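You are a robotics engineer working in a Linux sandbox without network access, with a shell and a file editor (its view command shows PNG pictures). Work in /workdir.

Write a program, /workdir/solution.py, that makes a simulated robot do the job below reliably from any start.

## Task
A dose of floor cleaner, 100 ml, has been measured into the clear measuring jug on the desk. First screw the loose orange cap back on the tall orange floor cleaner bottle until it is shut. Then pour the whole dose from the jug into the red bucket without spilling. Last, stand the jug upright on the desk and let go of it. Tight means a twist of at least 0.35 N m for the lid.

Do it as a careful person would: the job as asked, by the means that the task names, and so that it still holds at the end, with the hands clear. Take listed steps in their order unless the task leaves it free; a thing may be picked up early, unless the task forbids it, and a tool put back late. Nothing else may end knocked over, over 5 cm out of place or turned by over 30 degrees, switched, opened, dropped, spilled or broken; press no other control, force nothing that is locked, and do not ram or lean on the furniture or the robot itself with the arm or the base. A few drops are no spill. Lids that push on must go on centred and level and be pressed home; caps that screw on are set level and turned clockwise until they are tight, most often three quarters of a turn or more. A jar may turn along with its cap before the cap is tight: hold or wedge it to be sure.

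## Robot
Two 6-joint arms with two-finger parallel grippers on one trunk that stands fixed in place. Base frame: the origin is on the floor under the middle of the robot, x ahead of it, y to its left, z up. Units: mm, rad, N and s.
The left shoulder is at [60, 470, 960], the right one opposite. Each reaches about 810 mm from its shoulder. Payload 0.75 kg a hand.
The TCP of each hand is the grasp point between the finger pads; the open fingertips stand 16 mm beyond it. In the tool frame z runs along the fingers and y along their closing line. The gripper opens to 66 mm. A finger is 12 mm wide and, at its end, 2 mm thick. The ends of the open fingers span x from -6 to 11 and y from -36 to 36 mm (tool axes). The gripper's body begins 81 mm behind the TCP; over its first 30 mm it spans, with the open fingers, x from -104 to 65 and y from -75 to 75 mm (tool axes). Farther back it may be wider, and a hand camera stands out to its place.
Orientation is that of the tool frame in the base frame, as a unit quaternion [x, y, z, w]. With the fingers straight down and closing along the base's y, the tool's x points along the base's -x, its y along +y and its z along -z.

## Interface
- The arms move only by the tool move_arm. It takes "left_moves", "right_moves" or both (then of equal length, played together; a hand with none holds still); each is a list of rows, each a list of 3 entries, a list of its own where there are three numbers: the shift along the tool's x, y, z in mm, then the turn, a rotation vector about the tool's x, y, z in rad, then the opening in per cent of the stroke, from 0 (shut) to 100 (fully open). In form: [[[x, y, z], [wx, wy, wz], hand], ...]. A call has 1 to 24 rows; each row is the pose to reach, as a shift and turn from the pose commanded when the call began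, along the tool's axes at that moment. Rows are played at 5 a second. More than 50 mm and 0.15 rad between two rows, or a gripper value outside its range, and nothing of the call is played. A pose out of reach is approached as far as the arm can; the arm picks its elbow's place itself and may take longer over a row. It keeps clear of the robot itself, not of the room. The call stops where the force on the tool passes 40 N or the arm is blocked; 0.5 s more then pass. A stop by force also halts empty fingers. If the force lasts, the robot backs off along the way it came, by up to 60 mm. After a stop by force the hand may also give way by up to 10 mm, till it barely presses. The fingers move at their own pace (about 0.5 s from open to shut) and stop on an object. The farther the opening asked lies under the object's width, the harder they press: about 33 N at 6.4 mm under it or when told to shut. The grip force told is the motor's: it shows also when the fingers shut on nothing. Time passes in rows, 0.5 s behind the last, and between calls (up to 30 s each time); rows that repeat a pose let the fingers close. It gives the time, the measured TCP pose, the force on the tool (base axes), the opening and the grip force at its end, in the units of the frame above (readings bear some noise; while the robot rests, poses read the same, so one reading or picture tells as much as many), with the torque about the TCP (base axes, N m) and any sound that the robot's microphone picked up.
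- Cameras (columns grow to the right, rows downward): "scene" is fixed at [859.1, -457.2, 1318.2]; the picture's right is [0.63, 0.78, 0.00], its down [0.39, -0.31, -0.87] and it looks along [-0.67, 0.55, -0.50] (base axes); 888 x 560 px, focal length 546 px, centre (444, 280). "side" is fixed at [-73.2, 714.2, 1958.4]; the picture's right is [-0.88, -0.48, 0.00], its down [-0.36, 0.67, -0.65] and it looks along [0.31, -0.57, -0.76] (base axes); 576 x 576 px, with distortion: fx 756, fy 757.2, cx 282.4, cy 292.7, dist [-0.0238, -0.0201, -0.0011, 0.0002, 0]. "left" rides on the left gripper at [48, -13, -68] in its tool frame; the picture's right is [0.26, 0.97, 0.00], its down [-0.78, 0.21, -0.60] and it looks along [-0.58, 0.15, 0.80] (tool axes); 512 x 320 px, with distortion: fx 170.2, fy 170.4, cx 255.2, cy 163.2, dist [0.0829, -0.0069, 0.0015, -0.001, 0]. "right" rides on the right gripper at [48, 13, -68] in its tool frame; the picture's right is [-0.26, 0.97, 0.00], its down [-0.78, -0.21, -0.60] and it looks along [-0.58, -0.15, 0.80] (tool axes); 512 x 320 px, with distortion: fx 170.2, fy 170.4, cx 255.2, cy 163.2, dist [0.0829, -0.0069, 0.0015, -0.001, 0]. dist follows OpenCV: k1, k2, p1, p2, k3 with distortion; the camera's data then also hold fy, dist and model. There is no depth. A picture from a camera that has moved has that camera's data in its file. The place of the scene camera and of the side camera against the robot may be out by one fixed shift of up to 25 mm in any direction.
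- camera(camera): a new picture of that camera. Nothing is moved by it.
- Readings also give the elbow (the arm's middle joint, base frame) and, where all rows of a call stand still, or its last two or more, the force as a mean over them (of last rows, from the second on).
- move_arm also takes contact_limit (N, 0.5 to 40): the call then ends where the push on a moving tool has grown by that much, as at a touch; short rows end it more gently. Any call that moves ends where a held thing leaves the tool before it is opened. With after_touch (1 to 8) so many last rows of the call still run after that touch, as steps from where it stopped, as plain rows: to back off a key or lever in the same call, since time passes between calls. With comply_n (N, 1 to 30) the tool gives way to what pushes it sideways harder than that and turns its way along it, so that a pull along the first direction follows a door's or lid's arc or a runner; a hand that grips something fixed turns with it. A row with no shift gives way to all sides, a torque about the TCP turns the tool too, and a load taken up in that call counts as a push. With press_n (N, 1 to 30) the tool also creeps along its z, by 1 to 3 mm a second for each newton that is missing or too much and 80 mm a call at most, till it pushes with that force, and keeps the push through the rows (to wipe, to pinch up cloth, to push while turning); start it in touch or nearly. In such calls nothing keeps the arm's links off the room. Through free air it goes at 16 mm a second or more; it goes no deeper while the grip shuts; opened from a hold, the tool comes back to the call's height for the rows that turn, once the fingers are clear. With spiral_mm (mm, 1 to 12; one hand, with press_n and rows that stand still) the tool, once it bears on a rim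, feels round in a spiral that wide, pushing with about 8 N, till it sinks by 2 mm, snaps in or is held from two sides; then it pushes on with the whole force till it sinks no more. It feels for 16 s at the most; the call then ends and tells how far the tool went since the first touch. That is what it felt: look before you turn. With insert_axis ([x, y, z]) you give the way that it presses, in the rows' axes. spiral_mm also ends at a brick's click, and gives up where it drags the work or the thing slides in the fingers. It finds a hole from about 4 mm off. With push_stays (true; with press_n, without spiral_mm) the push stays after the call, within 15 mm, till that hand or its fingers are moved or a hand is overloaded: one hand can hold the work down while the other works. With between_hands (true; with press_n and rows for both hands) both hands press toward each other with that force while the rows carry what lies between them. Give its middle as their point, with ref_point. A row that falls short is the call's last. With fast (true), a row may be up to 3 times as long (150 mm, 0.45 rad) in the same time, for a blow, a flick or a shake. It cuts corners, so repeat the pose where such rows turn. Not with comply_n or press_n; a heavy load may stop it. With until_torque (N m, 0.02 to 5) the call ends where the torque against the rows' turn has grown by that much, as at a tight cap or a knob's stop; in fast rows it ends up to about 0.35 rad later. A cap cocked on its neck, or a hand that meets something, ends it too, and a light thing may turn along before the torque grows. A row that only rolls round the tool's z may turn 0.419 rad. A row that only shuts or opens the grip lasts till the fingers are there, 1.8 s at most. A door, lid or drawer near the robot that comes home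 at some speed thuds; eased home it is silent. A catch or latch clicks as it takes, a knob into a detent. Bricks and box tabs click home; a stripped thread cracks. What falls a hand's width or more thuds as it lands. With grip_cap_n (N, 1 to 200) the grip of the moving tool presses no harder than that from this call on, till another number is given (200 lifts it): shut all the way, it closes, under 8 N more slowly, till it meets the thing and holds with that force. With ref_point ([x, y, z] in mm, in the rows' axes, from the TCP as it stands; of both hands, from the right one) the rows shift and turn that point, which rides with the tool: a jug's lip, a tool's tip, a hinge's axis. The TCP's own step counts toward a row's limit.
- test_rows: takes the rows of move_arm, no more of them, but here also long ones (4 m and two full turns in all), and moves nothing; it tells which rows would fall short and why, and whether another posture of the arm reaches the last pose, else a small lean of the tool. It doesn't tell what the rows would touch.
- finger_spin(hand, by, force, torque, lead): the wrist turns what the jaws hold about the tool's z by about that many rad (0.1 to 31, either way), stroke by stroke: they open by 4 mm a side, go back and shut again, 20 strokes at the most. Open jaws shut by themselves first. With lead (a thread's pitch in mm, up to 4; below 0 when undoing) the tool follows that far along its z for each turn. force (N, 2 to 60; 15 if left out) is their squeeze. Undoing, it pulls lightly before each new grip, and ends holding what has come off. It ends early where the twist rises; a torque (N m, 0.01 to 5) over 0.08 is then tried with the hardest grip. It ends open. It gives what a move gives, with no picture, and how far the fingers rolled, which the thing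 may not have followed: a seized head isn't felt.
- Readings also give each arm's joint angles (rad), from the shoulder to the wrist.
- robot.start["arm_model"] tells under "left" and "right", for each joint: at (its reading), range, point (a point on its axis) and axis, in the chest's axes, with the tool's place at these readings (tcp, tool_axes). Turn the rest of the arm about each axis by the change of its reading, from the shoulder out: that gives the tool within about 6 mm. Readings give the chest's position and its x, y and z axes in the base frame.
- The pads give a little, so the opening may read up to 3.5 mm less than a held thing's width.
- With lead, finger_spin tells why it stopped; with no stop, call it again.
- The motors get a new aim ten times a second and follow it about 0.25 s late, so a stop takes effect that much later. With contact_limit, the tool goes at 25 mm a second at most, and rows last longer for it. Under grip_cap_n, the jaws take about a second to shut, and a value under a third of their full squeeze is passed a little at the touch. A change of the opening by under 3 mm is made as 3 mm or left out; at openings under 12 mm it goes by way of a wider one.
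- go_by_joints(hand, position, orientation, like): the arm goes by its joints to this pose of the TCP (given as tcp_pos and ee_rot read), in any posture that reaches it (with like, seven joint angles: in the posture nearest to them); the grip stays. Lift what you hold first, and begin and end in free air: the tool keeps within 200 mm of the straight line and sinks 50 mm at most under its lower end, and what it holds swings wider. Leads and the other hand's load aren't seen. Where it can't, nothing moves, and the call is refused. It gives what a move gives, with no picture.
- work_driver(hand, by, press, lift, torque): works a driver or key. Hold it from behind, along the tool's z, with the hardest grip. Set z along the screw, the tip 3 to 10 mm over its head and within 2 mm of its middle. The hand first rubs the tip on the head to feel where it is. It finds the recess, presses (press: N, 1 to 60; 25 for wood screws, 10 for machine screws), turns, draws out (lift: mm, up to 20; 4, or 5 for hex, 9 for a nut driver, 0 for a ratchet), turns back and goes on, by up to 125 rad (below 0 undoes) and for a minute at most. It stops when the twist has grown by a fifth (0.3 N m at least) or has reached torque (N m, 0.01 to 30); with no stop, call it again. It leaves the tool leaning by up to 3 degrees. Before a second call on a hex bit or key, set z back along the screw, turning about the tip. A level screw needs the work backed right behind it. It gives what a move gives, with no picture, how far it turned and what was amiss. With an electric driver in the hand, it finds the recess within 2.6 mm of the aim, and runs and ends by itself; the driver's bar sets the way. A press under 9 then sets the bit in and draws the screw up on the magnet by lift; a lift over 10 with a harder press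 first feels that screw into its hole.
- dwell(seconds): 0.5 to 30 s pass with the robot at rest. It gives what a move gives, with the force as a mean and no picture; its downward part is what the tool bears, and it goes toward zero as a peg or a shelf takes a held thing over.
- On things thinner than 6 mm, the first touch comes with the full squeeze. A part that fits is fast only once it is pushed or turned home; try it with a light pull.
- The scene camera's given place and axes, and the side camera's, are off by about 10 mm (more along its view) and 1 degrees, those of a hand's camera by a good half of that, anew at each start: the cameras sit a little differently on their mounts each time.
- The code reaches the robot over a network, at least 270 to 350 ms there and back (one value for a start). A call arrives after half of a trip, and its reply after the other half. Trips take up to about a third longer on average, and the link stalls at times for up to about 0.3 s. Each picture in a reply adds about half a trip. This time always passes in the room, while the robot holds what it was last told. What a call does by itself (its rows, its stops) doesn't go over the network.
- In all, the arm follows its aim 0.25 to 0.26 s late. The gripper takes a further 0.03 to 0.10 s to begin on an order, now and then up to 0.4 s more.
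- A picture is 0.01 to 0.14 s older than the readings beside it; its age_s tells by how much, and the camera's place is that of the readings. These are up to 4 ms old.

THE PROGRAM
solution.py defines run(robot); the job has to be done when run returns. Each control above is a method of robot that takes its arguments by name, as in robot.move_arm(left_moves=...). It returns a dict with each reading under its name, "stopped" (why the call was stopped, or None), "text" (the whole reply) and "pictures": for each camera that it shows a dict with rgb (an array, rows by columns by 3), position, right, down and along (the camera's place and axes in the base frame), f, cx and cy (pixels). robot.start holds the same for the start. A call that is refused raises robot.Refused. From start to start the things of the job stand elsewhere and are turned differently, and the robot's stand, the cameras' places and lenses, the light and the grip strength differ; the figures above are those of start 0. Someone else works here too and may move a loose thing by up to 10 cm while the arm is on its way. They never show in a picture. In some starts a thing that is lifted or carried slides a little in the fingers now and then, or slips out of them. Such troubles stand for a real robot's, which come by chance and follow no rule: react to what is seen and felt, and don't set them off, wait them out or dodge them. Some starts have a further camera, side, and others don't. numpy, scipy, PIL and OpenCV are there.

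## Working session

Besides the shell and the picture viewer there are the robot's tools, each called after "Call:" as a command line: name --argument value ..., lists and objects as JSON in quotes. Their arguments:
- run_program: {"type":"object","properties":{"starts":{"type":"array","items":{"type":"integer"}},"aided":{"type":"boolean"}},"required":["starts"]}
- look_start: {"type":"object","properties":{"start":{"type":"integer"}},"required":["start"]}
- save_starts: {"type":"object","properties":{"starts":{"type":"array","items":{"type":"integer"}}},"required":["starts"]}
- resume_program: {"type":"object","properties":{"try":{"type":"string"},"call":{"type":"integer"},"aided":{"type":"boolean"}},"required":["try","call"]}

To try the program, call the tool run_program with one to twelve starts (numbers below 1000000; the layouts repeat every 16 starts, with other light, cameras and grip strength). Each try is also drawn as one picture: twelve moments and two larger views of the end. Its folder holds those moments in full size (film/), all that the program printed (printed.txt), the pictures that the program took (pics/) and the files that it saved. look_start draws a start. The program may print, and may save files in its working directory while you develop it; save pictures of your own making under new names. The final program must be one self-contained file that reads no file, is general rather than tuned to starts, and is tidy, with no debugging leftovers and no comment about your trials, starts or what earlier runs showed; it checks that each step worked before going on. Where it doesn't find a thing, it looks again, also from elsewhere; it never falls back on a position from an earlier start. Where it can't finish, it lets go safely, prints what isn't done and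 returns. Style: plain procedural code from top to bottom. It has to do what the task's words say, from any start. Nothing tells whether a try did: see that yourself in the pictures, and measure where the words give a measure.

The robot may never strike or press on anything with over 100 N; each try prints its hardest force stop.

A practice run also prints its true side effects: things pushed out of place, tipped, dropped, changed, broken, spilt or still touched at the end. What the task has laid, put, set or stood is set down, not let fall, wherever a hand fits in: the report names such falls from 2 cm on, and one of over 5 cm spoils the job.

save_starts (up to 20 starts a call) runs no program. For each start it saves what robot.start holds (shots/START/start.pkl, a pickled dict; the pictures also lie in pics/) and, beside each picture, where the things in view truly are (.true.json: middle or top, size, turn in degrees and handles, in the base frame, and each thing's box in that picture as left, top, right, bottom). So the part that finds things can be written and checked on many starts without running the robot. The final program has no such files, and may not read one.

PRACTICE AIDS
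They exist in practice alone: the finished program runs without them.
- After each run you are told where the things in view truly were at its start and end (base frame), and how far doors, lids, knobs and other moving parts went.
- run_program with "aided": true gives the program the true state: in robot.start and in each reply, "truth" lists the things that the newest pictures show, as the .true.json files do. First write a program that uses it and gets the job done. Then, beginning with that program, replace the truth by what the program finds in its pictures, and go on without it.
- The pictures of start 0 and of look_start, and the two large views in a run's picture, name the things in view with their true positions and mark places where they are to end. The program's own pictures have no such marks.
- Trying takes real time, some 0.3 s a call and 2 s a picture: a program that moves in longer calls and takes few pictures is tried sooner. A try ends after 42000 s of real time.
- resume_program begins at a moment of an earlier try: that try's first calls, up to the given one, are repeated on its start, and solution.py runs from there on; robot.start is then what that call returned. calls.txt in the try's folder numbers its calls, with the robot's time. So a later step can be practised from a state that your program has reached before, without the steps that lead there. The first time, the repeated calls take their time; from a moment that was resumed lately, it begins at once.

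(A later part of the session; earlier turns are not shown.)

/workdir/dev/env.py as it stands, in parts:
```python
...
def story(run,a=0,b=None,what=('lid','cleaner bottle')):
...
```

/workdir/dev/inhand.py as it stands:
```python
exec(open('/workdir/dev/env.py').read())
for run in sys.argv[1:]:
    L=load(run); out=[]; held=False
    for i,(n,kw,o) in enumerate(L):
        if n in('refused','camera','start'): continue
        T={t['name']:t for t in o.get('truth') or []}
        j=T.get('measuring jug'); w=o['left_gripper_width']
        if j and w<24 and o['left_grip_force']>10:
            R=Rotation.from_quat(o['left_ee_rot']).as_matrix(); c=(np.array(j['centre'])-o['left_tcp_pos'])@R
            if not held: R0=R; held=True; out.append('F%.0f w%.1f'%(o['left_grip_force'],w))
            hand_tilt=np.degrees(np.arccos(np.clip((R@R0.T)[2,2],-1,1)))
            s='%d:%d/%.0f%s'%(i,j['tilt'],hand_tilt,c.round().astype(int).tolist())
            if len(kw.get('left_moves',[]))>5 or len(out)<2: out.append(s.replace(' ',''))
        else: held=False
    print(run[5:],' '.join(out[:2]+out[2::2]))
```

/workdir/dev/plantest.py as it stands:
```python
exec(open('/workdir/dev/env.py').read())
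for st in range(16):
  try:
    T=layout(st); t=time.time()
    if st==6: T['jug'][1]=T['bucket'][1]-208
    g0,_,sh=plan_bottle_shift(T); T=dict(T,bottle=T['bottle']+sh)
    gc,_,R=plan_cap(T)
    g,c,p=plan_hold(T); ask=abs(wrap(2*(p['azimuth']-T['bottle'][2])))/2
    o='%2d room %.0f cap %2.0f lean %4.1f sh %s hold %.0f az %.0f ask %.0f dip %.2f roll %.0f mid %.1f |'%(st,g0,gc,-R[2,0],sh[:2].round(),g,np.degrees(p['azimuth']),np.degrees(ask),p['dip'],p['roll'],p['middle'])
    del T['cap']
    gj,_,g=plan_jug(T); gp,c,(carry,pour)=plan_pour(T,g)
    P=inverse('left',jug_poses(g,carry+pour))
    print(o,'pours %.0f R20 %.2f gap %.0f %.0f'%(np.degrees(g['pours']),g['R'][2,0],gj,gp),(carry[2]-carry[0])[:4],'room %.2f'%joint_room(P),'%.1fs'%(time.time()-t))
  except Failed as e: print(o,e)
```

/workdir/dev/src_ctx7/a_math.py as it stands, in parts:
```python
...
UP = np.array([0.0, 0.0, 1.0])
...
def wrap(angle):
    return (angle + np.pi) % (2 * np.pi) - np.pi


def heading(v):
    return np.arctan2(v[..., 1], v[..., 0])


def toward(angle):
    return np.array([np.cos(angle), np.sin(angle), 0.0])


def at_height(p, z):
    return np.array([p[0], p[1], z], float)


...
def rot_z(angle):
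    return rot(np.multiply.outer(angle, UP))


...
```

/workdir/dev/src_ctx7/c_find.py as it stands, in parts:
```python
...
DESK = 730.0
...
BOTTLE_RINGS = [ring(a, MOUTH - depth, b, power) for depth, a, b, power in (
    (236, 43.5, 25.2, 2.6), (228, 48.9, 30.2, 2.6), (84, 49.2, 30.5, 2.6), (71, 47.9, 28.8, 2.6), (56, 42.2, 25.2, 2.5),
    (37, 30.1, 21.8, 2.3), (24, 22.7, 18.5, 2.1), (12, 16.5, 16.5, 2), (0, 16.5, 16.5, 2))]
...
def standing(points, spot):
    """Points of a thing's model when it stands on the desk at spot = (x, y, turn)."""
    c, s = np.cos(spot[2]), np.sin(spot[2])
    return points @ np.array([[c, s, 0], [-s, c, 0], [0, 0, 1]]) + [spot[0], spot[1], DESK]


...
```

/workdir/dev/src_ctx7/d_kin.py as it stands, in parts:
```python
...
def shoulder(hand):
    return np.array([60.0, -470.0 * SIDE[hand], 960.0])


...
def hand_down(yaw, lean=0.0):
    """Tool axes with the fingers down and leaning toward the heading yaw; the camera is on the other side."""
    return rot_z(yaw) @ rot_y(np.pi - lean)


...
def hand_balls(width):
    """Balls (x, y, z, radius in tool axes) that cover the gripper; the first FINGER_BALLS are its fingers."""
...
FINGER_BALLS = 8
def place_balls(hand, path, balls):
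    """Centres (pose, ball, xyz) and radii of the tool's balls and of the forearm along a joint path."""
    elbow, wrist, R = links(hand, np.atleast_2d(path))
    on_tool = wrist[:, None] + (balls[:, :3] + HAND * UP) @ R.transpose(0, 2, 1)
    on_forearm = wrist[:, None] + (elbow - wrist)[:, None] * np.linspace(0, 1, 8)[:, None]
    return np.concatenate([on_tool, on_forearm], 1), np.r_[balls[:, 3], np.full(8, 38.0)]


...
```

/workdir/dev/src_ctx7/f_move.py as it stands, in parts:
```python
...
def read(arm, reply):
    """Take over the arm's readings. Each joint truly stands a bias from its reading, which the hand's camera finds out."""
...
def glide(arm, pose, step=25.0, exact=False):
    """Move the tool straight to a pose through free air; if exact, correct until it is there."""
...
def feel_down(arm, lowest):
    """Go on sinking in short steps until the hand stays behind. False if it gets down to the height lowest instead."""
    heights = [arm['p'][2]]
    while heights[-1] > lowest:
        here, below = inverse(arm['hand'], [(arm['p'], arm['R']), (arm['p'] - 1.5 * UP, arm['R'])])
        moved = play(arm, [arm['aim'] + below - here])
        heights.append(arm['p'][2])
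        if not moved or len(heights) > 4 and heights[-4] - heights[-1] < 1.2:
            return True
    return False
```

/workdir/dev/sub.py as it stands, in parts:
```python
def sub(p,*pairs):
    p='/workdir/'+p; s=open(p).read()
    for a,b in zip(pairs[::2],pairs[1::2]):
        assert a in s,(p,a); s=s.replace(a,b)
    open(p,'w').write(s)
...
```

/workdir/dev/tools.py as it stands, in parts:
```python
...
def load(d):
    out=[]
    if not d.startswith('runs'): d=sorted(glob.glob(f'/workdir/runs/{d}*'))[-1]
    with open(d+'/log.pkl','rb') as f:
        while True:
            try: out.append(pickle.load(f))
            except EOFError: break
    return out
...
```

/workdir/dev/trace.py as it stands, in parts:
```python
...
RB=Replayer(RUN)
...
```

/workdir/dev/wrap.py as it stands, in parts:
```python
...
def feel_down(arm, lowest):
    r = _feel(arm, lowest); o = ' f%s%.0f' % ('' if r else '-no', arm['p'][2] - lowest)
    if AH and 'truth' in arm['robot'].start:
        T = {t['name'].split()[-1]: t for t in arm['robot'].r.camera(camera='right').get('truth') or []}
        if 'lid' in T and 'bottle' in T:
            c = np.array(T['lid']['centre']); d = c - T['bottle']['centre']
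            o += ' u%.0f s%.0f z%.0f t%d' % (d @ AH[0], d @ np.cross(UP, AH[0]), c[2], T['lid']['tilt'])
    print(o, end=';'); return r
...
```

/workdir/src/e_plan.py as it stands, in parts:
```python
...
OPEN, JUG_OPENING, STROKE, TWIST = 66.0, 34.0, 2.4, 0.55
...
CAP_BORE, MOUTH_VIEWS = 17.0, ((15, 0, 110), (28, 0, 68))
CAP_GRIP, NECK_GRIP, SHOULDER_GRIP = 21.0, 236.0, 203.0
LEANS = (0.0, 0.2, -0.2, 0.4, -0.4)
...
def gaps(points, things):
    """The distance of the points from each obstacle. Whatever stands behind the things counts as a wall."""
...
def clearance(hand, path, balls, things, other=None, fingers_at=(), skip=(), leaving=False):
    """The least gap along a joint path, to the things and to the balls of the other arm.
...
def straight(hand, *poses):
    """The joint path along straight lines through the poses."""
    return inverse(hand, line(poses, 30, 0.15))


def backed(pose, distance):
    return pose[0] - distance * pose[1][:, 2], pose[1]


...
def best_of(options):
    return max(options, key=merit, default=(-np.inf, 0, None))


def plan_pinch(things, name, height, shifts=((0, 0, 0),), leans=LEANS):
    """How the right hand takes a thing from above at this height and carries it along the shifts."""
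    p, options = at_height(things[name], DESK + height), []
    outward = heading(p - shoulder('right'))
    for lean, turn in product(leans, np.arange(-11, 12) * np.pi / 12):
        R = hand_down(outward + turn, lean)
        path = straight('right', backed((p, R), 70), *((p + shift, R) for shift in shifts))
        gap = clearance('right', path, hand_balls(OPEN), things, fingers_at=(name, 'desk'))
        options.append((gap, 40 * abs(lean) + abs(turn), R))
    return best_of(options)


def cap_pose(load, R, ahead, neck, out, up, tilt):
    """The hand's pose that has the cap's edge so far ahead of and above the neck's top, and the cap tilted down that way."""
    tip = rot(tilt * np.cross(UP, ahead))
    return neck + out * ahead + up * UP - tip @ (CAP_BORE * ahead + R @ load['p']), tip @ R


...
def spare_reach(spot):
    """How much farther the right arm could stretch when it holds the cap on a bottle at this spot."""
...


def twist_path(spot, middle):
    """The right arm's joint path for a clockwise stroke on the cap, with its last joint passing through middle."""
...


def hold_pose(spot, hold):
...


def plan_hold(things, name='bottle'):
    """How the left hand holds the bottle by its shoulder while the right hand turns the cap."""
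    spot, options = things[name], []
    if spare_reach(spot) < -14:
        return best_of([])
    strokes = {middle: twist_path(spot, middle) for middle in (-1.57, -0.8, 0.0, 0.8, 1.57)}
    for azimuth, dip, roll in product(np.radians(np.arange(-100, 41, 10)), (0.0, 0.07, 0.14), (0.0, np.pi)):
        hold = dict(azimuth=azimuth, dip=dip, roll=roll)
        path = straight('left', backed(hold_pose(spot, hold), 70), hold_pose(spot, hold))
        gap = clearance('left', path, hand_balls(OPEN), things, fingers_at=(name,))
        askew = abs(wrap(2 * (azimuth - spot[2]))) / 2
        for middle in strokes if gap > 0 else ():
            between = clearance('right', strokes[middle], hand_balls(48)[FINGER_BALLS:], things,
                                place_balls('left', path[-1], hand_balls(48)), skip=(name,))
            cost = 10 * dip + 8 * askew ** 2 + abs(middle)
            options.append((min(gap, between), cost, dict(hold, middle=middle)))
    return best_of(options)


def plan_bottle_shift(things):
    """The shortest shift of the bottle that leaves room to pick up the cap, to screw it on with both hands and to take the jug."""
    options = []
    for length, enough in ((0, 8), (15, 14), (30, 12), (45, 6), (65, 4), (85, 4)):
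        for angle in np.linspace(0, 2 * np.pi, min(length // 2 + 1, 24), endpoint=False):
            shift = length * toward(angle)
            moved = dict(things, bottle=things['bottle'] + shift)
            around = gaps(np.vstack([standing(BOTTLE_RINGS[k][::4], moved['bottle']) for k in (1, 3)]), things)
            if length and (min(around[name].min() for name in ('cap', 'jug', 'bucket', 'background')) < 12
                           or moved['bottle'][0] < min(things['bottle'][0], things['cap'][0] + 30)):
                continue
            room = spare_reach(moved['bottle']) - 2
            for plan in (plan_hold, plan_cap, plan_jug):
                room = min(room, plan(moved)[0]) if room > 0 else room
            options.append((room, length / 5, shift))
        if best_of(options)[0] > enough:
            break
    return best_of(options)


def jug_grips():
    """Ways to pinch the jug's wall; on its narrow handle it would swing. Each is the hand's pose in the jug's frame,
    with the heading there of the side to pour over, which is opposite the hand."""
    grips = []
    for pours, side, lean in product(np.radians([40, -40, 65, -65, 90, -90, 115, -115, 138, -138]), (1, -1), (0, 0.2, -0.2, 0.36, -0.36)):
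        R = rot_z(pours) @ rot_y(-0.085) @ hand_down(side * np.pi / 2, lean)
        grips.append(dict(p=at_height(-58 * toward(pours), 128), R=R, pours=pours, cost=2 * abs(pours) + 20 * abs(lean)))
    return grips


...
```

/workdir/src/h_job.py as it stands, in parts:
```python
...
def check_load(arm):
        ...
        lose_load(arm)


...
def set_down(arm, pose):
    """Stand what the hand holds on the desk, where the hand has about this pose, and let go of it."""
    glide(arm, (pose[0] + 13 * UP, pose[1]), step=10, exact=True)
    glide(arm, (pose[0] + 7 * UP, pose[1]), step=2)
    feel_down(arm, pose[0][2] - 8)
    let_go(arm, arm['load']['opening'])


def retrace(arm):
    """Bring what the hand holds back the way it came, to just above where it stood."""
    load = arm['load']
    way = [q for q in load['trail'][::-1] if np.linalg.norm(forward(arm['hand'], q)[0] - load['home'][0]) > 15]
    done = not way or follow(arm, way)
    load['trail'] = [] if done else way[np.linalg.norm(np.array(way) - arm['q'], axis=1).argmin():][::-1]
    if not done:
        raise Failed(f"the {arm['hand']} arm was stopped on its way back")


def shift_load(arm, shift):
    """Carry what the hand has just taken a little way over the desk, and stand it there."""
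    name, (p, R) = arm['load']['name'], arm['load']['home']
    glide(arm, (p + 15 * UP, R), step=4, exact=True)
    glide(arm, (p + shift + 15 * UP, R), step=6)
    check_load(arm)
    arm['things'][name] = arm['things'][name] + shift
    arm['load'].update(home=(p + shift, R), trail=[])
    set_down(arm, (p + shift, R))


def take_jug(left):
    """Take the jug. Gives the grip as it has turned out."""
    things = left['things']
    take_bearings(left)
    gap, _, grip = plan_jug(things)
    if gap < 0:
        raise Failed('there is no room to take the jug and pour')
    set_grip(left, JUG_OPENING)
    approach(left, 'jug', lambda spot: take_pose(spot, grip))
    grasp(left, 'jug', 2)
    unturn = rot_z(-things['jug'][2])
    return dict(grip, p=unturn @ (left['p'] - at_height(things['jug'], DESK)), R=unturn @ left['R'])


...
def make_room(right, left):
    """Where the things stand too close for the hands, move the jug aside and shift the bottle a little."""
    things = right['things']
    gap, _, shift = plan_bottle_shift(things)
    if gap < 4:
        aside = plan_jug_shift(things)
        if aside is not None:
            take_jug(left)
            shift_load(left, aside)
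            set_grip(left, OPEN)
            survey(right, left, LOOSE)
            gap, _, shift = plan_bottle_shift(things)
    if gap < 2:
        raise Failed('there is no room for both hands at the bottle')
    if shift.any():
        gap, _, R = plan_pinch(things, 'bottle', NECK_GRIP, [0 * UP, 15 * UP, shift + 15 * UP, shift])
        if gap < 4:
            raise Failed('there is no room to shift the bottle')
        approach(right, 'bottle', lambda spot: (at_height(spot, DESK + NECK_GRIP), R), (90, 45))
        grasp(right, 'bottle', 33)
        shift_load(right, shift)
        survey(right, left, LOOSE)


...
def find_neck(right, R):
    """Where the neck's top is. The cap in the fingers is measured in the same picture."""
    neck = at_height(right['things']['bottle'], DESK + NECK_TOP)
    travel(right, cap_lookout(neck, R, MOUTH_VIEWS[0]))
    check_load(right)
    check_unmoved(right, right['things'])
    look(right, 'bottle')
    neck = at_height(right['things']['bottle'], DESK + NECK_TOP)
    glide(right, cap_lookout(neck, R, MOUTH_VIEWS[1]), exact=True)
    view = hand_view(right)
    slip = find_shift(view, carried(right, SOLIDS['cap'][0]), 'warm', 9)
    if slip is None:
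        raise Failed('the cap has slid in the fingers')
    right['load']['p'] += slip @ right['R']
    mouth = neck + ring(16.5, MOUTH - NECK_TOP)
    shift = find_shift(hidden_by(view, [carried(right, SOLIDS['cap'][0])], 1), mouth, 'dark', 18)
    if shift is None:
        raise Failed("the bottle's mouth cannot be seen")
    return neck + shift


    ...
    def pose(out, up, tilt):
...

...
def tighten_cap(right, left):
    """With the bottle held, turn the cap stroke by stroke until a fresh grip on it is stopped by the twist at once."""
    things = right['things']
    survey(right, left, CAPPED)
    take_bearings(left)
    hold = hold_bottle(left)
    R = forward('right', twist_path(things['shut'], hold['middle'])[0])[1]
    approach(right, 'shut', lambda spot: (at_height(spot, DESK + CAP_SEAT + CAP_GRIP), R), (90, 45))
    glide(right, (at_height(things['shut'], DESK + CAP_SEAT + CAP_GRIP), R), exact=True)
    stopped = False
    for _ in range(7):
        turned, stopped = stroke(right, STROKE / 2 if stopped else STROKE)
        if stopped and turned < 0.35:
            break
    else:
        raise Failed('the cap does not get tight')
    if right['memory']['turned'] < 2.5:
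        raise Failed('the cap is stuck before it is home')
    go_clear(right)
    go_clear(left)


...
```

View /workdir/dev/v.png

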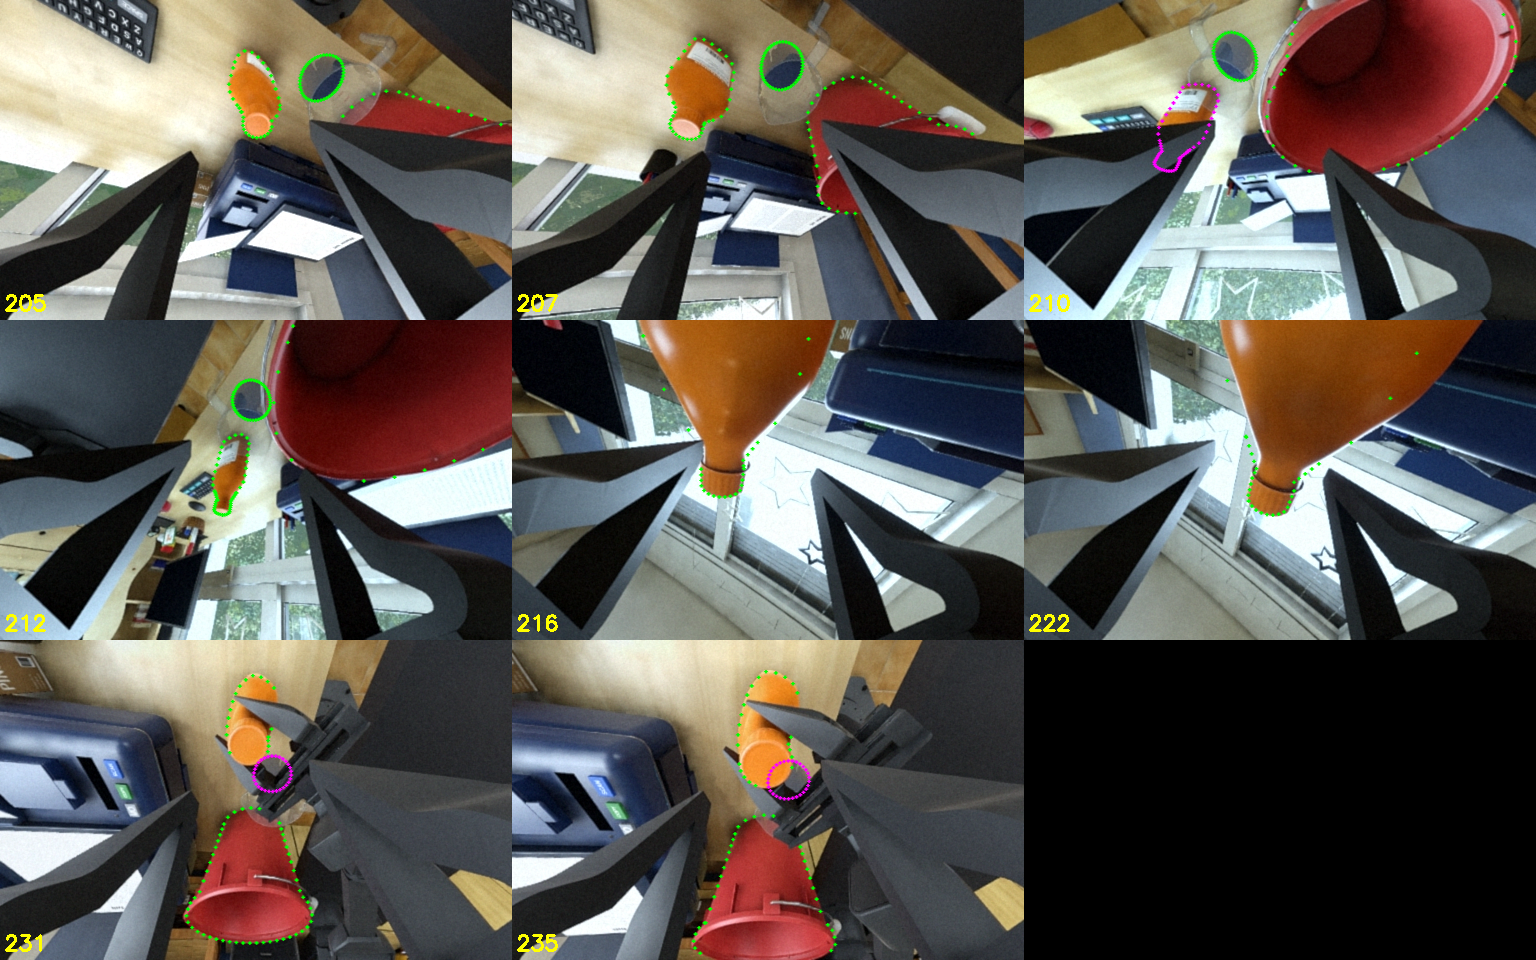

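```bash
cd /workdir; cat > dev/twist.py <<'E'
exec(open('/workdir/dev/env.py').read())
for run in sys.argv[1:]:
    L=load(run); out=[]; rel=None
    for i,(n,kw,o) in enumerate(L):
        if n in('refused','camera','start') or 'until_torque' not in kw: continue
        def tr(o):
            T={t['name']:t for t in o.get('truth') or []}
            return (T['lid']['yaw'],T['cleaner bottle']['yaw'],T['lid']['centre'][2]) if 'lid' in T and 'cleaner bottle' in T else (np.nan,)*3
        p=L[i-1][2]; a,b=tr(p),tr(o)
        if not out:
            az=np.degrees(heading(Rotation.from_quat(p['left_ee_rot']).as_matrix()[:,2])); out.append('F%.0f ask %.0f'%(p['left_grip_force'],(az-a[1]+90)%180-90))
        out.append('| L%.0f>%.0f R%.0f>%.0f hand %.2f cap %.2f bot %.2f%s z%.0f'%(p['left_gripper_width'],o['left_gripper_width'],p['right_gripper_width'],o['right_gripper_width'],o['right_joint angles'][6]-p['right_joint angles'][6],-wrap(np.radians(b[0]-a[0]-b[1]+a[1])),-wrap(np.radians(b[1]-a[1])),'!' if o['stopped'] else '',b[2]))
    print(run[5:],' '.join(out))
E
python3 dev/twist.py runs/032_start* runs/033_start* runs/034_start*
```

```text
032_start2 F22 ask -10 | L43>43 R38>38 hand 0.46 cap 0.45 bot -0.00! z973 | L43>43 R38>38 hand 2.40 cap 2.39 bot -0.00 z972 | L43>42 R39>39 hand 2.12 cap 1.71 bot 0.40! z971 | L42>42 R38>25 hand 1.18 cap 0.12 bot 0.02 z971 | L42>42 R38>38 hand 0.04 cap -0.00 bot 0.03! z970
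032_start3 F33 ask 23 | L45>45 R38>38 hand 2.39 cap 2.37 bot -0.00 z971 | L45>44 R38>38 hand 2.23 cap 2.23 bot -0.00! z971 | L44>44 R38>38 hand 0.06 cap 0.03 bot 0.02! z971
032_start4 F26 ask 11 | L45>45 R38>38 hand 2.40 cap 2.39 bot -0.00 z971 | L45>45 R38>38 hand 2.20 cap 2.20 bot -0.00! z971 | L45>45 R38>38 hand 0.03 cap 0.05 bot -0.02! z971
032_start5 F23 ask -3 | L42>42 R38>38 hand 2.40 cap 2.39 bot -0.00 z972 | L42>42 R39>38 hand 2.36 cap 2.32 bot 0.03 z971 | L42>42 R39>38 hand 0.62 cap 0.12 bot 0.16! z971 | L42>42 R38>38 hand 0.05 cap 0.07 bot -0.02! z971
033_start2 F21 ask -1 | L42>42 R38>38 hand 2.39 cap 2.41 bot -0.00 z973 | L41>41 R38>38 hand 2.36 cap 2.20 bot 0.05 z970 | L41>41 R38>38 hand 0.32 cap -0.02 bot 0.09! z970
033_start5 F21 ask -4 | L41>41 R38>38 hand 2.39 cap 2.37 bot -0.00 z971 | L41>41 R38>38 hand 2.35 cap 2.16 bot 0.16 z970 | L41>42 R38>38 hand 0.31 cap 0.05 bot 0.07! z970
034_start11 F30 ask 74 | L47>47 R38>38 hand 2.40 cap 2.39 bot -0.00 z971 | L47>46 R38>38 hand 2.24 cap 2.23 bot -0.00! z970 | L36>36 R38>38 hand 0.06 cap -0.00 bot 0.05! z970
034_start2 F22 ask -1 | L41>41 R38>38 hand 0.63 cap 0.63 bot -0.00! z974 | L41>41 R39>39 hand 2.39 cap 2.39 bot -0.00 z971 | L41>41 R38>38 hand 1.76 cap 1.59 bot 0.16! z970 | L41>41 R38>38 hand 0.07 cap 0.02 bot 0.03! z970
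034_start6 
034_start7 F22 ask 8 | L42>42 R38>38 hand 2.40 cap 2.39 bot -0.00 z971 | L42>42 R38>38 hand 2.35 cap 2.22 bot 0.07! z970 | L42>42 R38>38 hand 0.13 cap -0.00 bot 0.02! z970
034_start8 F22 ask -70 | L48>48 R38>38 hand 2.39 cap 2.39 bot -0.00 z971 | L48>46 R38>38 hand 1.29 cap 1.31 bot -0.02! z971 | L43>39 R38>38 hand 1.48 cap 1.33 bot 0.16! z970 | L38>38 R38>38 hand 0.13 cap -0.00 bot -0.00! z970
034_start9 F30 ask 75 | L40>38 R38>38 hand 2.08 cap 2.09 bot 0.02! z971 | L34>33 R36>35 hand 0.49 cap 0.38 bot -0.00! z971 | L33>33 R36>32 hand 0.32 cap -0.00 bot 0.02! z971
```

```bash
cd /workdir && python3 - <<'E'
exec(open('dev/sub.py').read())
between('src/e_plan.py','def plan_pinch','def cap_pose','''def shifted(pose, spot, shift, lift=0.0):
    """The pose of a hand after it has lifted the thing at spot and moved it by shift = (x, y, turn)."""
    turn = rot_z(shift[2])
    return at_height(spot + shift, lift) + turn @ (pose[0] - at_height(spot, 0)), turn @ pose[1]


def plan_pinch(things, name, height, shift=np.zeros(3), leans=LEANS):
    """How the right hand takes a thing from above at this height and shifts it."""
    p, options = at_height(things[name], DESK + height), []
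    outward = heading(p - shoulder('right'))
    for lean, turn in product(leans, np.arange(-11, 12) * np.pi / 12):
        R = hand_down(outward + turn, lean)
        there = shifted((p, R), things[name], shift)
        path = straight('right', backed((p, R), 70), (p, R), *[there, backed(there, 70)] * int(shift.any()))
        gap = clearance('right', path, hand_balls(OPEN), things, fingers_at=(name, 'desk'))
        options.append((gap, 40 * abs(lean) + abs(turn), R))
    return best_of(options)


''')
between('src/e_plan.py','def plan_hold','def jug_grips','''def plan_hold(things, name='bottle'):
    """How the left hand holds the bottle by its shoulder while the right hand turns the cap.

    The fingers must close across the oval's thin way, or they ride up; the open bottle can still be turned to suit them."""
    spot, options = things[name], []
    if spare_reach(spot) < -14:
        return best_of([])
    strokes = {middle: twist_path(spot, middle) for middle in (-1.57, -0.8, 0.0, 0.8, 1.57)}
    for azimuth, dip, roll in product(np.radians(np.arange(-100, 41, 10)), (0.0, 0.07, 0.14), (0.0, np.pi)):
        hold = dict(azimuth=azimuth, dip=dip, roll=roll, askew=wrap(2 * (azimuth - spot[2])) / 2)
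        path = straight('left', backed(hold_pose(spot, hold), 70), hold_pose(spot, hold))
        gap = clearance('left', path, hand_balls(OPEN), things, fingers_at=(name,))
        for middle in strokes if gap > 0 else ():
            between = clearance('right', strokes[middle], hand_balls(48)[FINGER_BALLS:], things,
                                place_balls('left', path[-1], hand_balls(48)), skip=(name,))
            cost = 10 * dip + 25 * min(abs(hold['askew']), ASKEW if name == 'bottle' else np.inf) ** 2 + abs(middle)
            options.append((min(gap, between), cost, dict(hold, middle=middle)))
    return best_of(options)


def room_after(things, shift):
    """The room that is left for the rest of the job once the bottle is shifted, and the shift with the turn that this takes."""
    moved = dict(things, bottle=things['bottle'] + shift)
    room, _, hold = plan_hold(moved)
    if room > 0 and (shift.any() or abs(hold['askew']) > ASKEW):
        shift = at_height(shift, hold['askew'])
        moved = dict(things, bottle=things['bottle'] + shift)
        swept = [standing(BOTTLE_RINGS[k][::4], things['bottle'] + share * shift) for k in (1, 3) for share in (0.3, 0.6, 1)]
        room = min(room, *(gap.min() - 4 for name, gap in gaps(np.vstack(swept), things).items() if name not in ('desk', 'bottle')))
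    for plan in (plan_cap, plan_jug):
        room = min(room, plan(moved)[0]) if room > 0 else room
    return min(room, spare_reach(moved['bottle']) - 2), shift


def plan_bottle_shift(things):
    """The shortest shift of the bottle that leaves room to pick up the cap, to screw it on with both hands and to take the jug."""
    options, spot = [], things['bottle']
    for length, enough in ((0, 8), (15, 14), (30, 12), (45, 6), (65, 4), (85, 4)):
        for angle in np.linspace(0, 2 * np.pi, min(length // 2 + 1, 24), endpoint=False):
            shift = length * toward(angle)
            if spare_reach(spot + shift) > 2 and (spot + shift)[0] >= min(spot[0], things['cap'][0] + 30):
                room, shift = room_after(things, shift)
                options.append((room, length / 5, shift))
        if best_of(options)[0] > enough:
            break
    return best_of(options)


''')
sub('src/e_plan.py',"CAP_GRIP, NECK_GRIP, SHOULDER_GRIP = 21.0, 236.0, 203.0","CAP_GRIP, NECK_GRIP, SHOULDER_GRIP, ASKEW = 21.0, 236.0, 199.0, 0.5")
between('src/h_job.py','def shift_load','def take_jug','''def shift_load(arm, shift):
    """Carry what the hand has just taken a little way over the desk, and stand it there."""
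    things, name, home = arm['things'], arm['load']['name'], arm['load']['home']
    glide(arm, (home[0] + 15 * UP, home[1]), step=4, exact=True)
    glide(arm, shifted(home, things[name], shift, 15), step=6)
    check_load(arm)
    arm['load'].update(home=shifted(home, things[name], shift), trail=[])
    things[name] = things[name] + shift
    set_down(arm, arm['load']['home'])


''')
sub('src/h_job.py',"[0 * UP, 15 * UP, shift + 15 * UP, shift]","shift","move the jug aside and shift the bottle a little","move the jug aside, and shift and turn the bottle a little",
"if right['memory']['turned'] < 2.5:","if right['memory']['turned'] < 4.2:")
sub('dev/wrap.py',"T['lid']['tilt']","T['lid'].get('tilt', -1)")
sub('dev/plantest.py',"T=dict(T,bottle=T['bottle']+sh)","gs=plan_pinch(T,'bottle',NECK_GRIP,sh); T=dict(T,bottle=T['bottle']+sh)","sh %s hold","sh %s pinch %.0f/%.1f hold","sh[:2].round(),","(sh*[1,1,57]).round().astype(int),gs[0],gs[2][2,0],","plan_hold(T);","plan_hold({('shut' if k=='bottle' else k):v for k,v in T.items()},'shut');","(carry[2]-carry[0])[:4],","")
E
python3 dev/plantest.py
```

```text
 0 room 17 cap 31 lean  0.0 sh [ 0  0 31] pinch 30/-0.0 hold 16 az -20 ask 0 dip 0.00 roll 3 mid 0.0 | pours 40 R20 -0.20 gap 21 25 room 0.38 1.1s
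 1 room 10 cap 24 lean -0.2 sh [0 0 0] pinch 30/-0.0 hold 16 az -20 ask 2 dip 0.07 roll 0 mid 0.0 | pours -40 R20 0.20 gap 10 15 room 0.05 1.2s
 2 room 10 cap 18 lean -0.4 sh [ -3 -45 -10] pinch 23/-0.2 hold 26 az -10 ask 0 dip 0.07 roll 3 mid 0.0 | pours -115 R20 -0.20 gap 21 25 room 0.25 6.6s
 3 room 21 cap 35 lean  0.2 sh [0 0 0] pinch 30/-0.0 hold 23 az -30 ask 13 dip 0.07 roll 3 mid 0.0 | pours 40 R20 -0.20 gap 21 25 room 0.25 1.2s
 4 room 16 cap 22 lean -0.4 sh [-21 -21  12] pinch 30/-0.2 hold 25 az -40 ask 0 dip 0.07 roll 3 mid 0.0 | pours 40 R20 -0.00 gap 25 25 room 0.21 3.5s
 5 room 11 cap 29 lean  0.2 sh [0 0 0] pinch 30/-0.0 hold 25 az -30 ask 4 dip 0.07 roll 3 mid 0.0 | pours -115 R20 -0.35 gap 11 11 room 0.25 1.5s
 6 room 18 cap 30 lean  0.2 sh [0 0 0] pinch 30/-0.0 hold 18 az -20 ask 27 dip 0.00 roll 3 mid 0.0 | pours 40 R20 -0.20 gap 19 19 room 0.28 1.4s
 7 room 13 cap 35 lean  0.2 sh [0 0 0] pinch 30/-0.2 hold 20 az -20 ask 9 dip 0.00 roll 3 mid 0.0 | pours -90 R20 -0.20 gap 19 25 room 0.40 1.3s
 8 room 21 cap 27 lean  0.2 sh [  0   0 -89] pinch 30/-0.2 hold 26 az -20 ask 0 dip 0.07 roll 3 mid 0.0 | pours 40 R20 -0.00 gap 25 25 room 0.27 1.3s
 9 room 16 cap 21 lean  0.0 sh [38 23 82] pinch 24/-0.0 hold 16 az -30 ask 0 dip 0.07 roll 0 mid 0.0 | pours 40 R20 -0.35 gap 16 19 room 0.28 15.3s
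10 room 19 cap 33 lean  0.2 sh [ 0  0 81] pinch 30/-0.0 hold 26 az -20 ask 0 dip 0.07 roll 3 mid 0.0 | pours 40 R20 -0.00 gap 19 19 room 0.29 1.1s
11 room 21 cap 28 lean  0.4 sh [-30   0  73] pinch 25/-0.0 hold 21 az -10 ask 0 dip 0.14 roll 3 mid 0.0 | pours -115 R20 -0.20 gap 21 25 room 0.30 10.8s
12 room 18 cap 33 lean  0.2 sh [-30   0  77] pinch 22/-0.2 hold 16 az -40 ask 0 dip 0.07 roll 0 mid 0.0 | pours 40 R20 -0.20 gap 21 23 room 0.18 2.8s
13 room 16 cap 17 lean  0.0 sh [  0   0 -69] pinch 30/-0.0 hold 18 az -30 ask 0 dip 0.14 roll 3 mid 0.0 | pours 40 R20 -0.35 gap 16 20 room 0.11 1.5s
14 room 16 cap 31 lean  0.2 sh [-11 -11  21] pinch 30/-0.2 hold 26 az -20 ask 0 dip 0.07 roll 3 mid 0.0 | pours 40 R20 -0.00 gap 25 25 room 0.30 4.0s
15 room 19 cap 22 lean  0.4 sh [ 15   0 -86] pinch 27/-0.0 hold 26 az -30 ask 0 dip 0.07 roll 3 mid 0.0 | pours 40 R20 -0.00 gap 19 19 room 0.29 4.2s
```

```bash
cd /workdir && cat runs/034_start2/printed.txt; python3 dev/trace.py runs/034_start2 '
_h=hook_cap; _fn=find_neck; _fs=find_shift
def find_shift(view,points,colour,reach):
    s=_fs(view,points,colour,reach)
    if colour=="dark":
        im=big(view["image"].astype(np.uint8)[60:300,130:400],2); draw(im,project(view,points+(s if s is not None else 0)),2,off=(130,60),dots=True); draw(im,CAP[0][::3],2,(255,0,255),off=(130,60),dots=True); IMS.append(im)
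    else: CAP[:]=[project(view,hull(view,points+s,150)[0])]
    print(RB.n,colour,None if s is None else s.round(1)); return s
CAP=[]
def hook_cap(right,R,ahead,neck):
    t=T(); print(RB.n,"neck-truth",(neck-at_height(t["bottle"],978)).round(1),"ahead",ahead.round(2),"load",right["load"]["p"].round(1),"R z",R[:,2].round(2),"q",right["q"].round(2),"lag",(right["lag_up"]*1e3).round(),(right["lag_down"]*1e3).round()); return _h(right,R,ahead,neck)
'
```

```text
 bottle#23 w32.8; !26 the force on the tool ; !27 the force on the tool ; !30 the force on the tool ; !31 the force on the tool ; f9; cap#64 w38.5; f17 u18 s-1 z996 t26; f15 u4 s-2 z990 t1; f15 u-5 s-2 z990 t1; f15 u9 s-2 z990 t1; hook False #104
Trouble in putting the cap on: the cap does not go over the neck.
 f9; bottle#143 w32.8; f9; cap#185 w38.2; f-no-0 u26 s6 z991 t25; hook False #209
Trouble in putting the cap on: the cap does not go over the neck.
 f9; cap#250 w37.8; f4 u26 s4 z985 t25; f12 u2 s2 z976 t1; hook True #295
 !343 the force on the tool ; 0.63 2.39 1.76! 0.07! jug#392 w3.1; blue 0.81; blue 0.43; f8;The cap is tight, the dose is in the bucket and the jug stands on the desk.
74 warm [-0.1 -1.9 -4.8]
74 dark [ 0.3  0.5 -0.3]
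76 neck-truth [-1.1  5.6 -0.3] ahead [-0.73  0.69  0.  ] load [-10.6  -0.7  23.9] R z [ 0.32  0.23 -0.92] q [ 1.05  0.49  1.15 -0.61  1.25 -2.68] lag [ 4.  7. 21.  8.  4. -0.] [ -5. -23.   2.   4.  -2. -11.]
Trouble in putting the cap on: the cap does not go over the neck.
195 warm [-4.8  1.  -6.1]
195 dark [ 7.4 -0.3  8.8]
196 neck-truth [11.6 -0.5  8.8] ahead [ 0.71 -0.71 -0.  ] load [-12.6  -1.6  24.5] R z [ 0.22  0.33 -0.92] q [0.53 0.53 1.04 0.6  1.3  2.69] lag [  8.  14.   7. -10.  13.  18.] [  3. -26. -12. -12.   6.  13.]
Trouble in putting the cap on: the cap does not go over the neck.
260 warm [-6.1  0.  -6.9]
260 dark [-0.1  0.3 -1.2]
264 neck-truth [ 4.6 -0.9 -1.2] ahead [ 0.7  -0.71 -0.  ] load [-17.3  -1.8  25.4] R z [ 0.22  0.33 -0.92] q [0.54 0.52 1.09 0.61 1.27 2.68] lag [ 4.  7. 13. -2.  7. 16.] [ -3. -32.  -2.  -6.  -2.   3.]
The cap is tight, the dose is in the bucket and the jug stands on the desk.
```

View /workdir/dev/v.png

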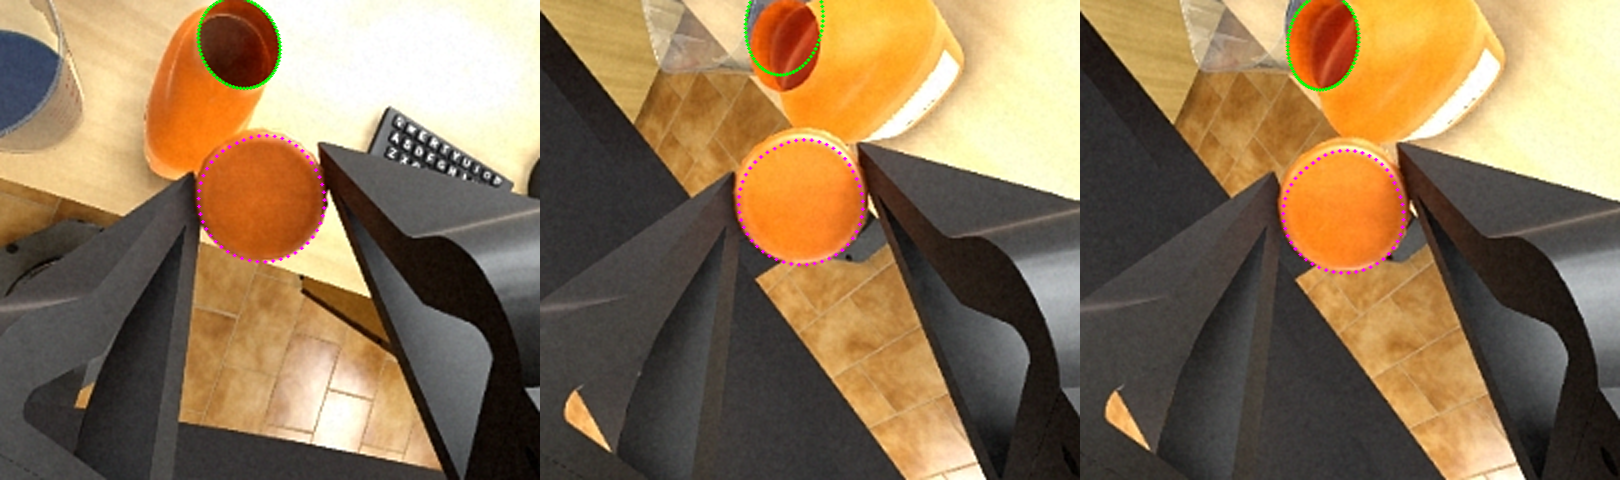

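```bash
cd /workdir && python3 -c "
exec(open('dev/env.py').read())
story('runs/034_start2',61,88,('lid',)); story('runs/034_start2',183,188,('lid',));"
```

```text
61 R2 [371,-136,766] [10,12,-11] q2 1.85 w66  lid [370,-130,742] y-90.0 t0
62 R2 [370,-134,769] [2,2,-8] q2 1.85 w66  lid [370,-130,742] y-90.0 t0
63 R5 [373,-134,758] [-7,-9,6] q2 1.84 w66  lid [370,-130,742] y-90.0 t0
64 R4 [375,-133,758] [-4,-8,4] q2 1.84 w38  lid [371,-129,742] y-90.0 t0
65 R5 [338,-138,838] [10,13,-8] q2 1.93 w39  lid [334,-133,823] y-90.0 t0
66 R21 [364,-90,1051] [-6,-17,-7] q2 1.38 w39  lid [364,-85,1035] y-59.0 t26
67 cam s lid [364,-85,1035] y-59.0 t26
68 cam r lid [364,-85,1035] y-59.0 t26
69 R3 [386,-94,1010] [0,4,8] q2 1.46 w39  lid [386,-91,994] y-59.0 t26
70 R2 [384,-95,1020] [1,-3,-9] q2 1.46 w39  lid [385,-91,1005] y-60.0 t25
71 R2 [385,-93,1020] [-8,-18,-5] q2 1.44 w39  lid [385,-89,1005] y-60.0 t26
72 R2 [384,-92,1013] [0,4,5] q2 1.45 w39  lid [384,-88,998] y-59.0 t25
73 R2 [386,-94,1013] [2,4,-2] q2 1.45 w39  lid [386,-90,998] y-59.0 t26
74 cam r lid [386,-90,998] y-59.0 t26
75 R7 [428,-60,1027] [-12,-20,-7] q2 1.14 w39  lid [429,-56,1012] y-59.0 t26
76 R2 [427,-61,1024] [9,17,6] q2 1.15 w39  lid [429,-57,1009] y-59.0 t26
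77 R6 [427,-64,1013] [11,18,3] q2 1.18 w39  lid [428,-60,998] y-59.0 t26
78 R1 [427,-64,1012] [8,13,3] q2 1.19 w39  lid [428,-60,998] y-59.0 t26
79 R1 [427,-63,1011] [10,18,5] q2 1.19 w39  lid [428,-60,996] y-60.0 t26
80 R1 [427,-63,1011] [9,14,4] q2 1.19 w39  lid [428,-60,996] y-60.0 t26
81 R1 [427,-63,1011] [7,16,5] q2 1.19 w39  lid [429,-59,996] y-60.0 t26
82 R2 [427,-62,1015] [-4,-7,-8] q2 1.18 w39  lid [428,-58,1000] y-59.0 t26
83 R8 [441,-75,1015] [2,3,-3] q2 1.18 w39  lid [443,-71,1001] y-61.0 t26
84 R2 [443,-76,1010] [13,21,3] q2 1.21 w39  lid [444,-72,996] y-59.0 t22
85 R3 [442,-78,1010] [14,20,4] q2 1.21 w39  lid [443,-72,996] y-59.0 t17
86 R3 [444,-79,1010] [15,20,5] q2 1.22 w39  lid [445,-74,997] y-58.0 t13
87 R2 [445,-81,1008] [11,16,1] q2 1.23 w39  lid [445,-75,995] y-58.0 t9
183 R2 [368,-134,765] [4,4,5] q2 1.96 w66  lid [369,-128,742] y-90.0 t0
184 R4 [370,-131,753] [-9,-8,7] q2 1.94 w66  lid [369,-128,742] y-90.0 t0
185 R4 [371,-130,754] [-8,-10,6] q2 1.94 w38  lid [369,-125,742] y-90.0 t0
186 R5 [339,-150,835] [11,10,-8] q2 2.06 w38  lid [337,-143,824] y-90.0 t1
187 R24 [390,-154,1000] [-11,-8,-6] q2 1.83 w38  lid [392,-143,994] y151.0 t52
```

```bash
cd /workdir && cat > /tmp/h.py <<'E'
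_p=play; _fd=feel_down
ON=[0]
def play(arm,aims,**o):
    q=arm['q']; z=arm['p'][2]; r=_p(arm,aims,**o)
    if A<=RB.n<=B: print(RB.n,'F' if ON[0] else ' ','dz %.1f'%(arm['p'][2]-z),'dq',((arm['q']-q)*1e3).round().astype(int),'lag',((arm['aim']-arm['q'])*1e3).round().astype(int),'Fz',arm['reply'][arm['hand']+'_force'][2])
    if RB.n>B: raise StopIteration('x')
    return r
def feel_down(arm,l):
    ON[0]=1; r=_fd(arm,l); ON[0]=0; return r
E
python3 dev/trace.py runs/034_start2 "A,B=76,81;exec(open('/tmp/h.py').read())"; python3 dev/trace.py runs/034_start2 "A,B=264,277;exec(open('/tmp/h.py').read())";  python3 dev/trace.py runs/034_start11 "A,B=166,176;exec(open('/tmp/h.py').read())"; python3 dev/trace.py runs/034_start8 "A,B=33,42;exec(open('/tmp/h.py').read())"
```

```text
76   dz -3.4 dq [ 0  0  7  0  0 -2] lag [ -5 -23  21   8  -2   0] Fz 5.6
77   dz -11.1 dq [ -1   0  38  -8 -24  28] lag [ -4 -26  18   6  -6  -2] Fz 3.4
78 F dz -0.4 dq [ 1  0  4 -2 -4  2] lag [ -5 -25  18   7  -6  -1] Fz 3.4
79 F dz -1.2 dq [-1 -2  5  0 -3  3] lag [ -4 -23  17   6  -7  -2] Fz 4.7
80 F dz -0.0 dq [ 0  0  0 -2 -2  2] lag [ -4 -22  21   7  -9  -1] Fz 4.0
81 F dz 0.0 dq [ 0  0  0  0 -4  0] lag [ -4 -21  25   6  -8   2] Fz 4.9
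end: x
Trouble in putting the cap on: the cap does not go over the neck.
Trouble in putting the cap on: the cap does not go over the neck.
264   dz 2.5 dq [ 0 -4  3 11 -5 -9] lag [ -3 -32  13  -2   3   3] Fz 4.7
265   dz -9.8 dq [ -5  -1  34   5 -30 -17] lag [-1  9  5 -7  9  8] Fz 2.8
266 F dz -0.3 dq [-2  1  1  0  0  0] lag [ 1  8  9 -6  6  5] Fz 3.5
267 F dz -1.3 dq [ 0  0  4  0 -1  0] lag [ 1  9  9 -6  3  2] Fz 7.5
268 F dz -0.7 dq [ 0  0  2  0 -2  0] lag [ 1  9 11 -5  1 -1] Fz 5.6
269 F dz -1.0 dq [ 0  0  3  0 -5 -2] lag [ 1 10 12 -4  2 -2] Fz 7.4
270 F dz -1.0 dq [ 0  2  0  0 -2 -1] lag [ 1  8 16 -3  0 -4] Fz 6.7
271 F dz -1.3 dq [ 0  0  3  0 -2 -2] lag [ 1  9 17 -2 -1 -5] Fz 7.6
272 F dz -5.5 dq [  0   2  16   2 -10 -11] lag [ 1  8  6 -3  5  4] Fz 6.9
273 F dz -1.1 dq [ 0  0  4  2 -6 -3] lag [ 1  8  6 -4  7  4] Fz 7.2
274 F dz -0.9 dq [ 0  0  3  0 -3 -2] lag [ 1  9  6 -3  6  3] Fz 6.6
275 F dz -0.4 dq [ 0  0  0  1  0 -2] lag [ 1 10 10 -3  3  2] Fz 5.3
276 F dz -0.1 dq [ 0  0  2  0 -4 -3] lag [ 1 10 12 -2  3  2] Fz 6.7
277 F dz -3.2 dq [ 0  0  9  2 -5 -2] lag [ 1 11  7 -3  4  1] Fz 6.6
end: x
167   dz -289.7 dq [ 1154   948 -1275 -2072  -227  1307] lag [-1  8 30 33 -3  3] Fz 3.5
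169   dz -9.6 dq [-14  -2  31  23   0 -10] lag [ -6   5  29  42   9 -10] Fz 6.0
170   dz 2.2 dq [ -9  -2  -7  16  10 -12] lag [ -2   5 -10  33  11 -10] Fz -6.3
171   dz -2.8 dq [ 18  -3  19 -40   2  -2] lag [ 4  8 15 33 11 -8] Fz 4.6
172   dz 5.6 dq [-13  -2 -19  31   7   2] lag [-2 12 -4 35  4  2] Fz -4.7
173   dz -5.1 dq [ -1   2  16   5 -19   3] lag [-1 15  5 32  9 -1] Fz 8.3
174   dz -0.1 dq [ 1 -4  7  0 -7  2] lag [-2 27 -2 28 13 -3] Fz 7.4
175 F dz 0.0 dq [ 0  0  0 -1  0  0] lag [-2 28  1 29  9 -2] Fz 6.0
176 F dz 0.0 dq [0 0 0 0 0 0] lag [-2 29  3 29  5 -1] Fz 7.3
end: x
33   dz -26.1 dq [  12  -63  195   -3 -126  -50] lag [  5 -46  14  12 -13  -5] Fz 5.5
34   dz 2.2 dq [ 7 -3  0 -2 -2  7] lag [  1 -45  -2  14  -3  -8] Fz -8.6
35   dz 2.1 dq [-7 -2 -5  4  0 -7] lag [ -2 -43  -2  14   1  -3] Fz -3.5
36   dz 0.6 dq [2 0 0 1 2 3] lag [ 2 -1 -2 13  3 -2] Fz -5.2
37   dz -11.4 dq [  0   9  23   2 -26 -14] lag [  2  -7  19  11 -11  -1] Fz 7.2
38 F dz -2.2 dq [ 0  0  7  2 -5 -2] lag [  2  -7  17   9 -10  -1] Fz 7.7
39 F dz -0.5 dq [-2  2  1  2  0 -1] lag [  4  -9  21   7 -15  -2] Fz 6.2
40 F dz -0.1 dq [ 0  0  0  3 -4 -2] lag [  4  -9  25   4 -15  -3] Fz 11.9
41 F dz -0.3 dq [ 0  0  2 -2  0  0] lag [  4  -9  28   7 -19  -5] Fz 11.3
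42   dz 3.8 dq [  0   0 -15  -5  21   5] lag [  5 -53   9   8  -8   1] Fz -9.4
end: x
```

```bash
cd /workdir && python3 - <<'E'
exec(open('dev/sub.py').read())
sub('src/f_move.py',"len(heights) > 4 and heights[-4] - heights[-1] < 1.2","len(heights) > 6 and heights[-6] - heights[-1] < 1.8",
'''Go on sinking in short steps until the hand stays behind. False if it gets down to the height lowest instead."""''','''Sink in short steps until the hand stays behind for longer than friction holds it. False if it gets down to lowest instead."""''')
sub('src/h_job.py',"pose[0] + 13 * UP","pose[0] + 18 * UP","pose[0] + 7 * UP","pose[0] + 10 * UP","home[0] + 15 * UP","home[0] + 18 * UP","shift, 15)","shift, 18)","'dark', 18)","'dark', 9)",
"load['home'][0]) > 15]","load['home'][0]) > 20]")
E
dev/build.sh dev/log.py dev/wrap.py
```

```text
(no output)
```

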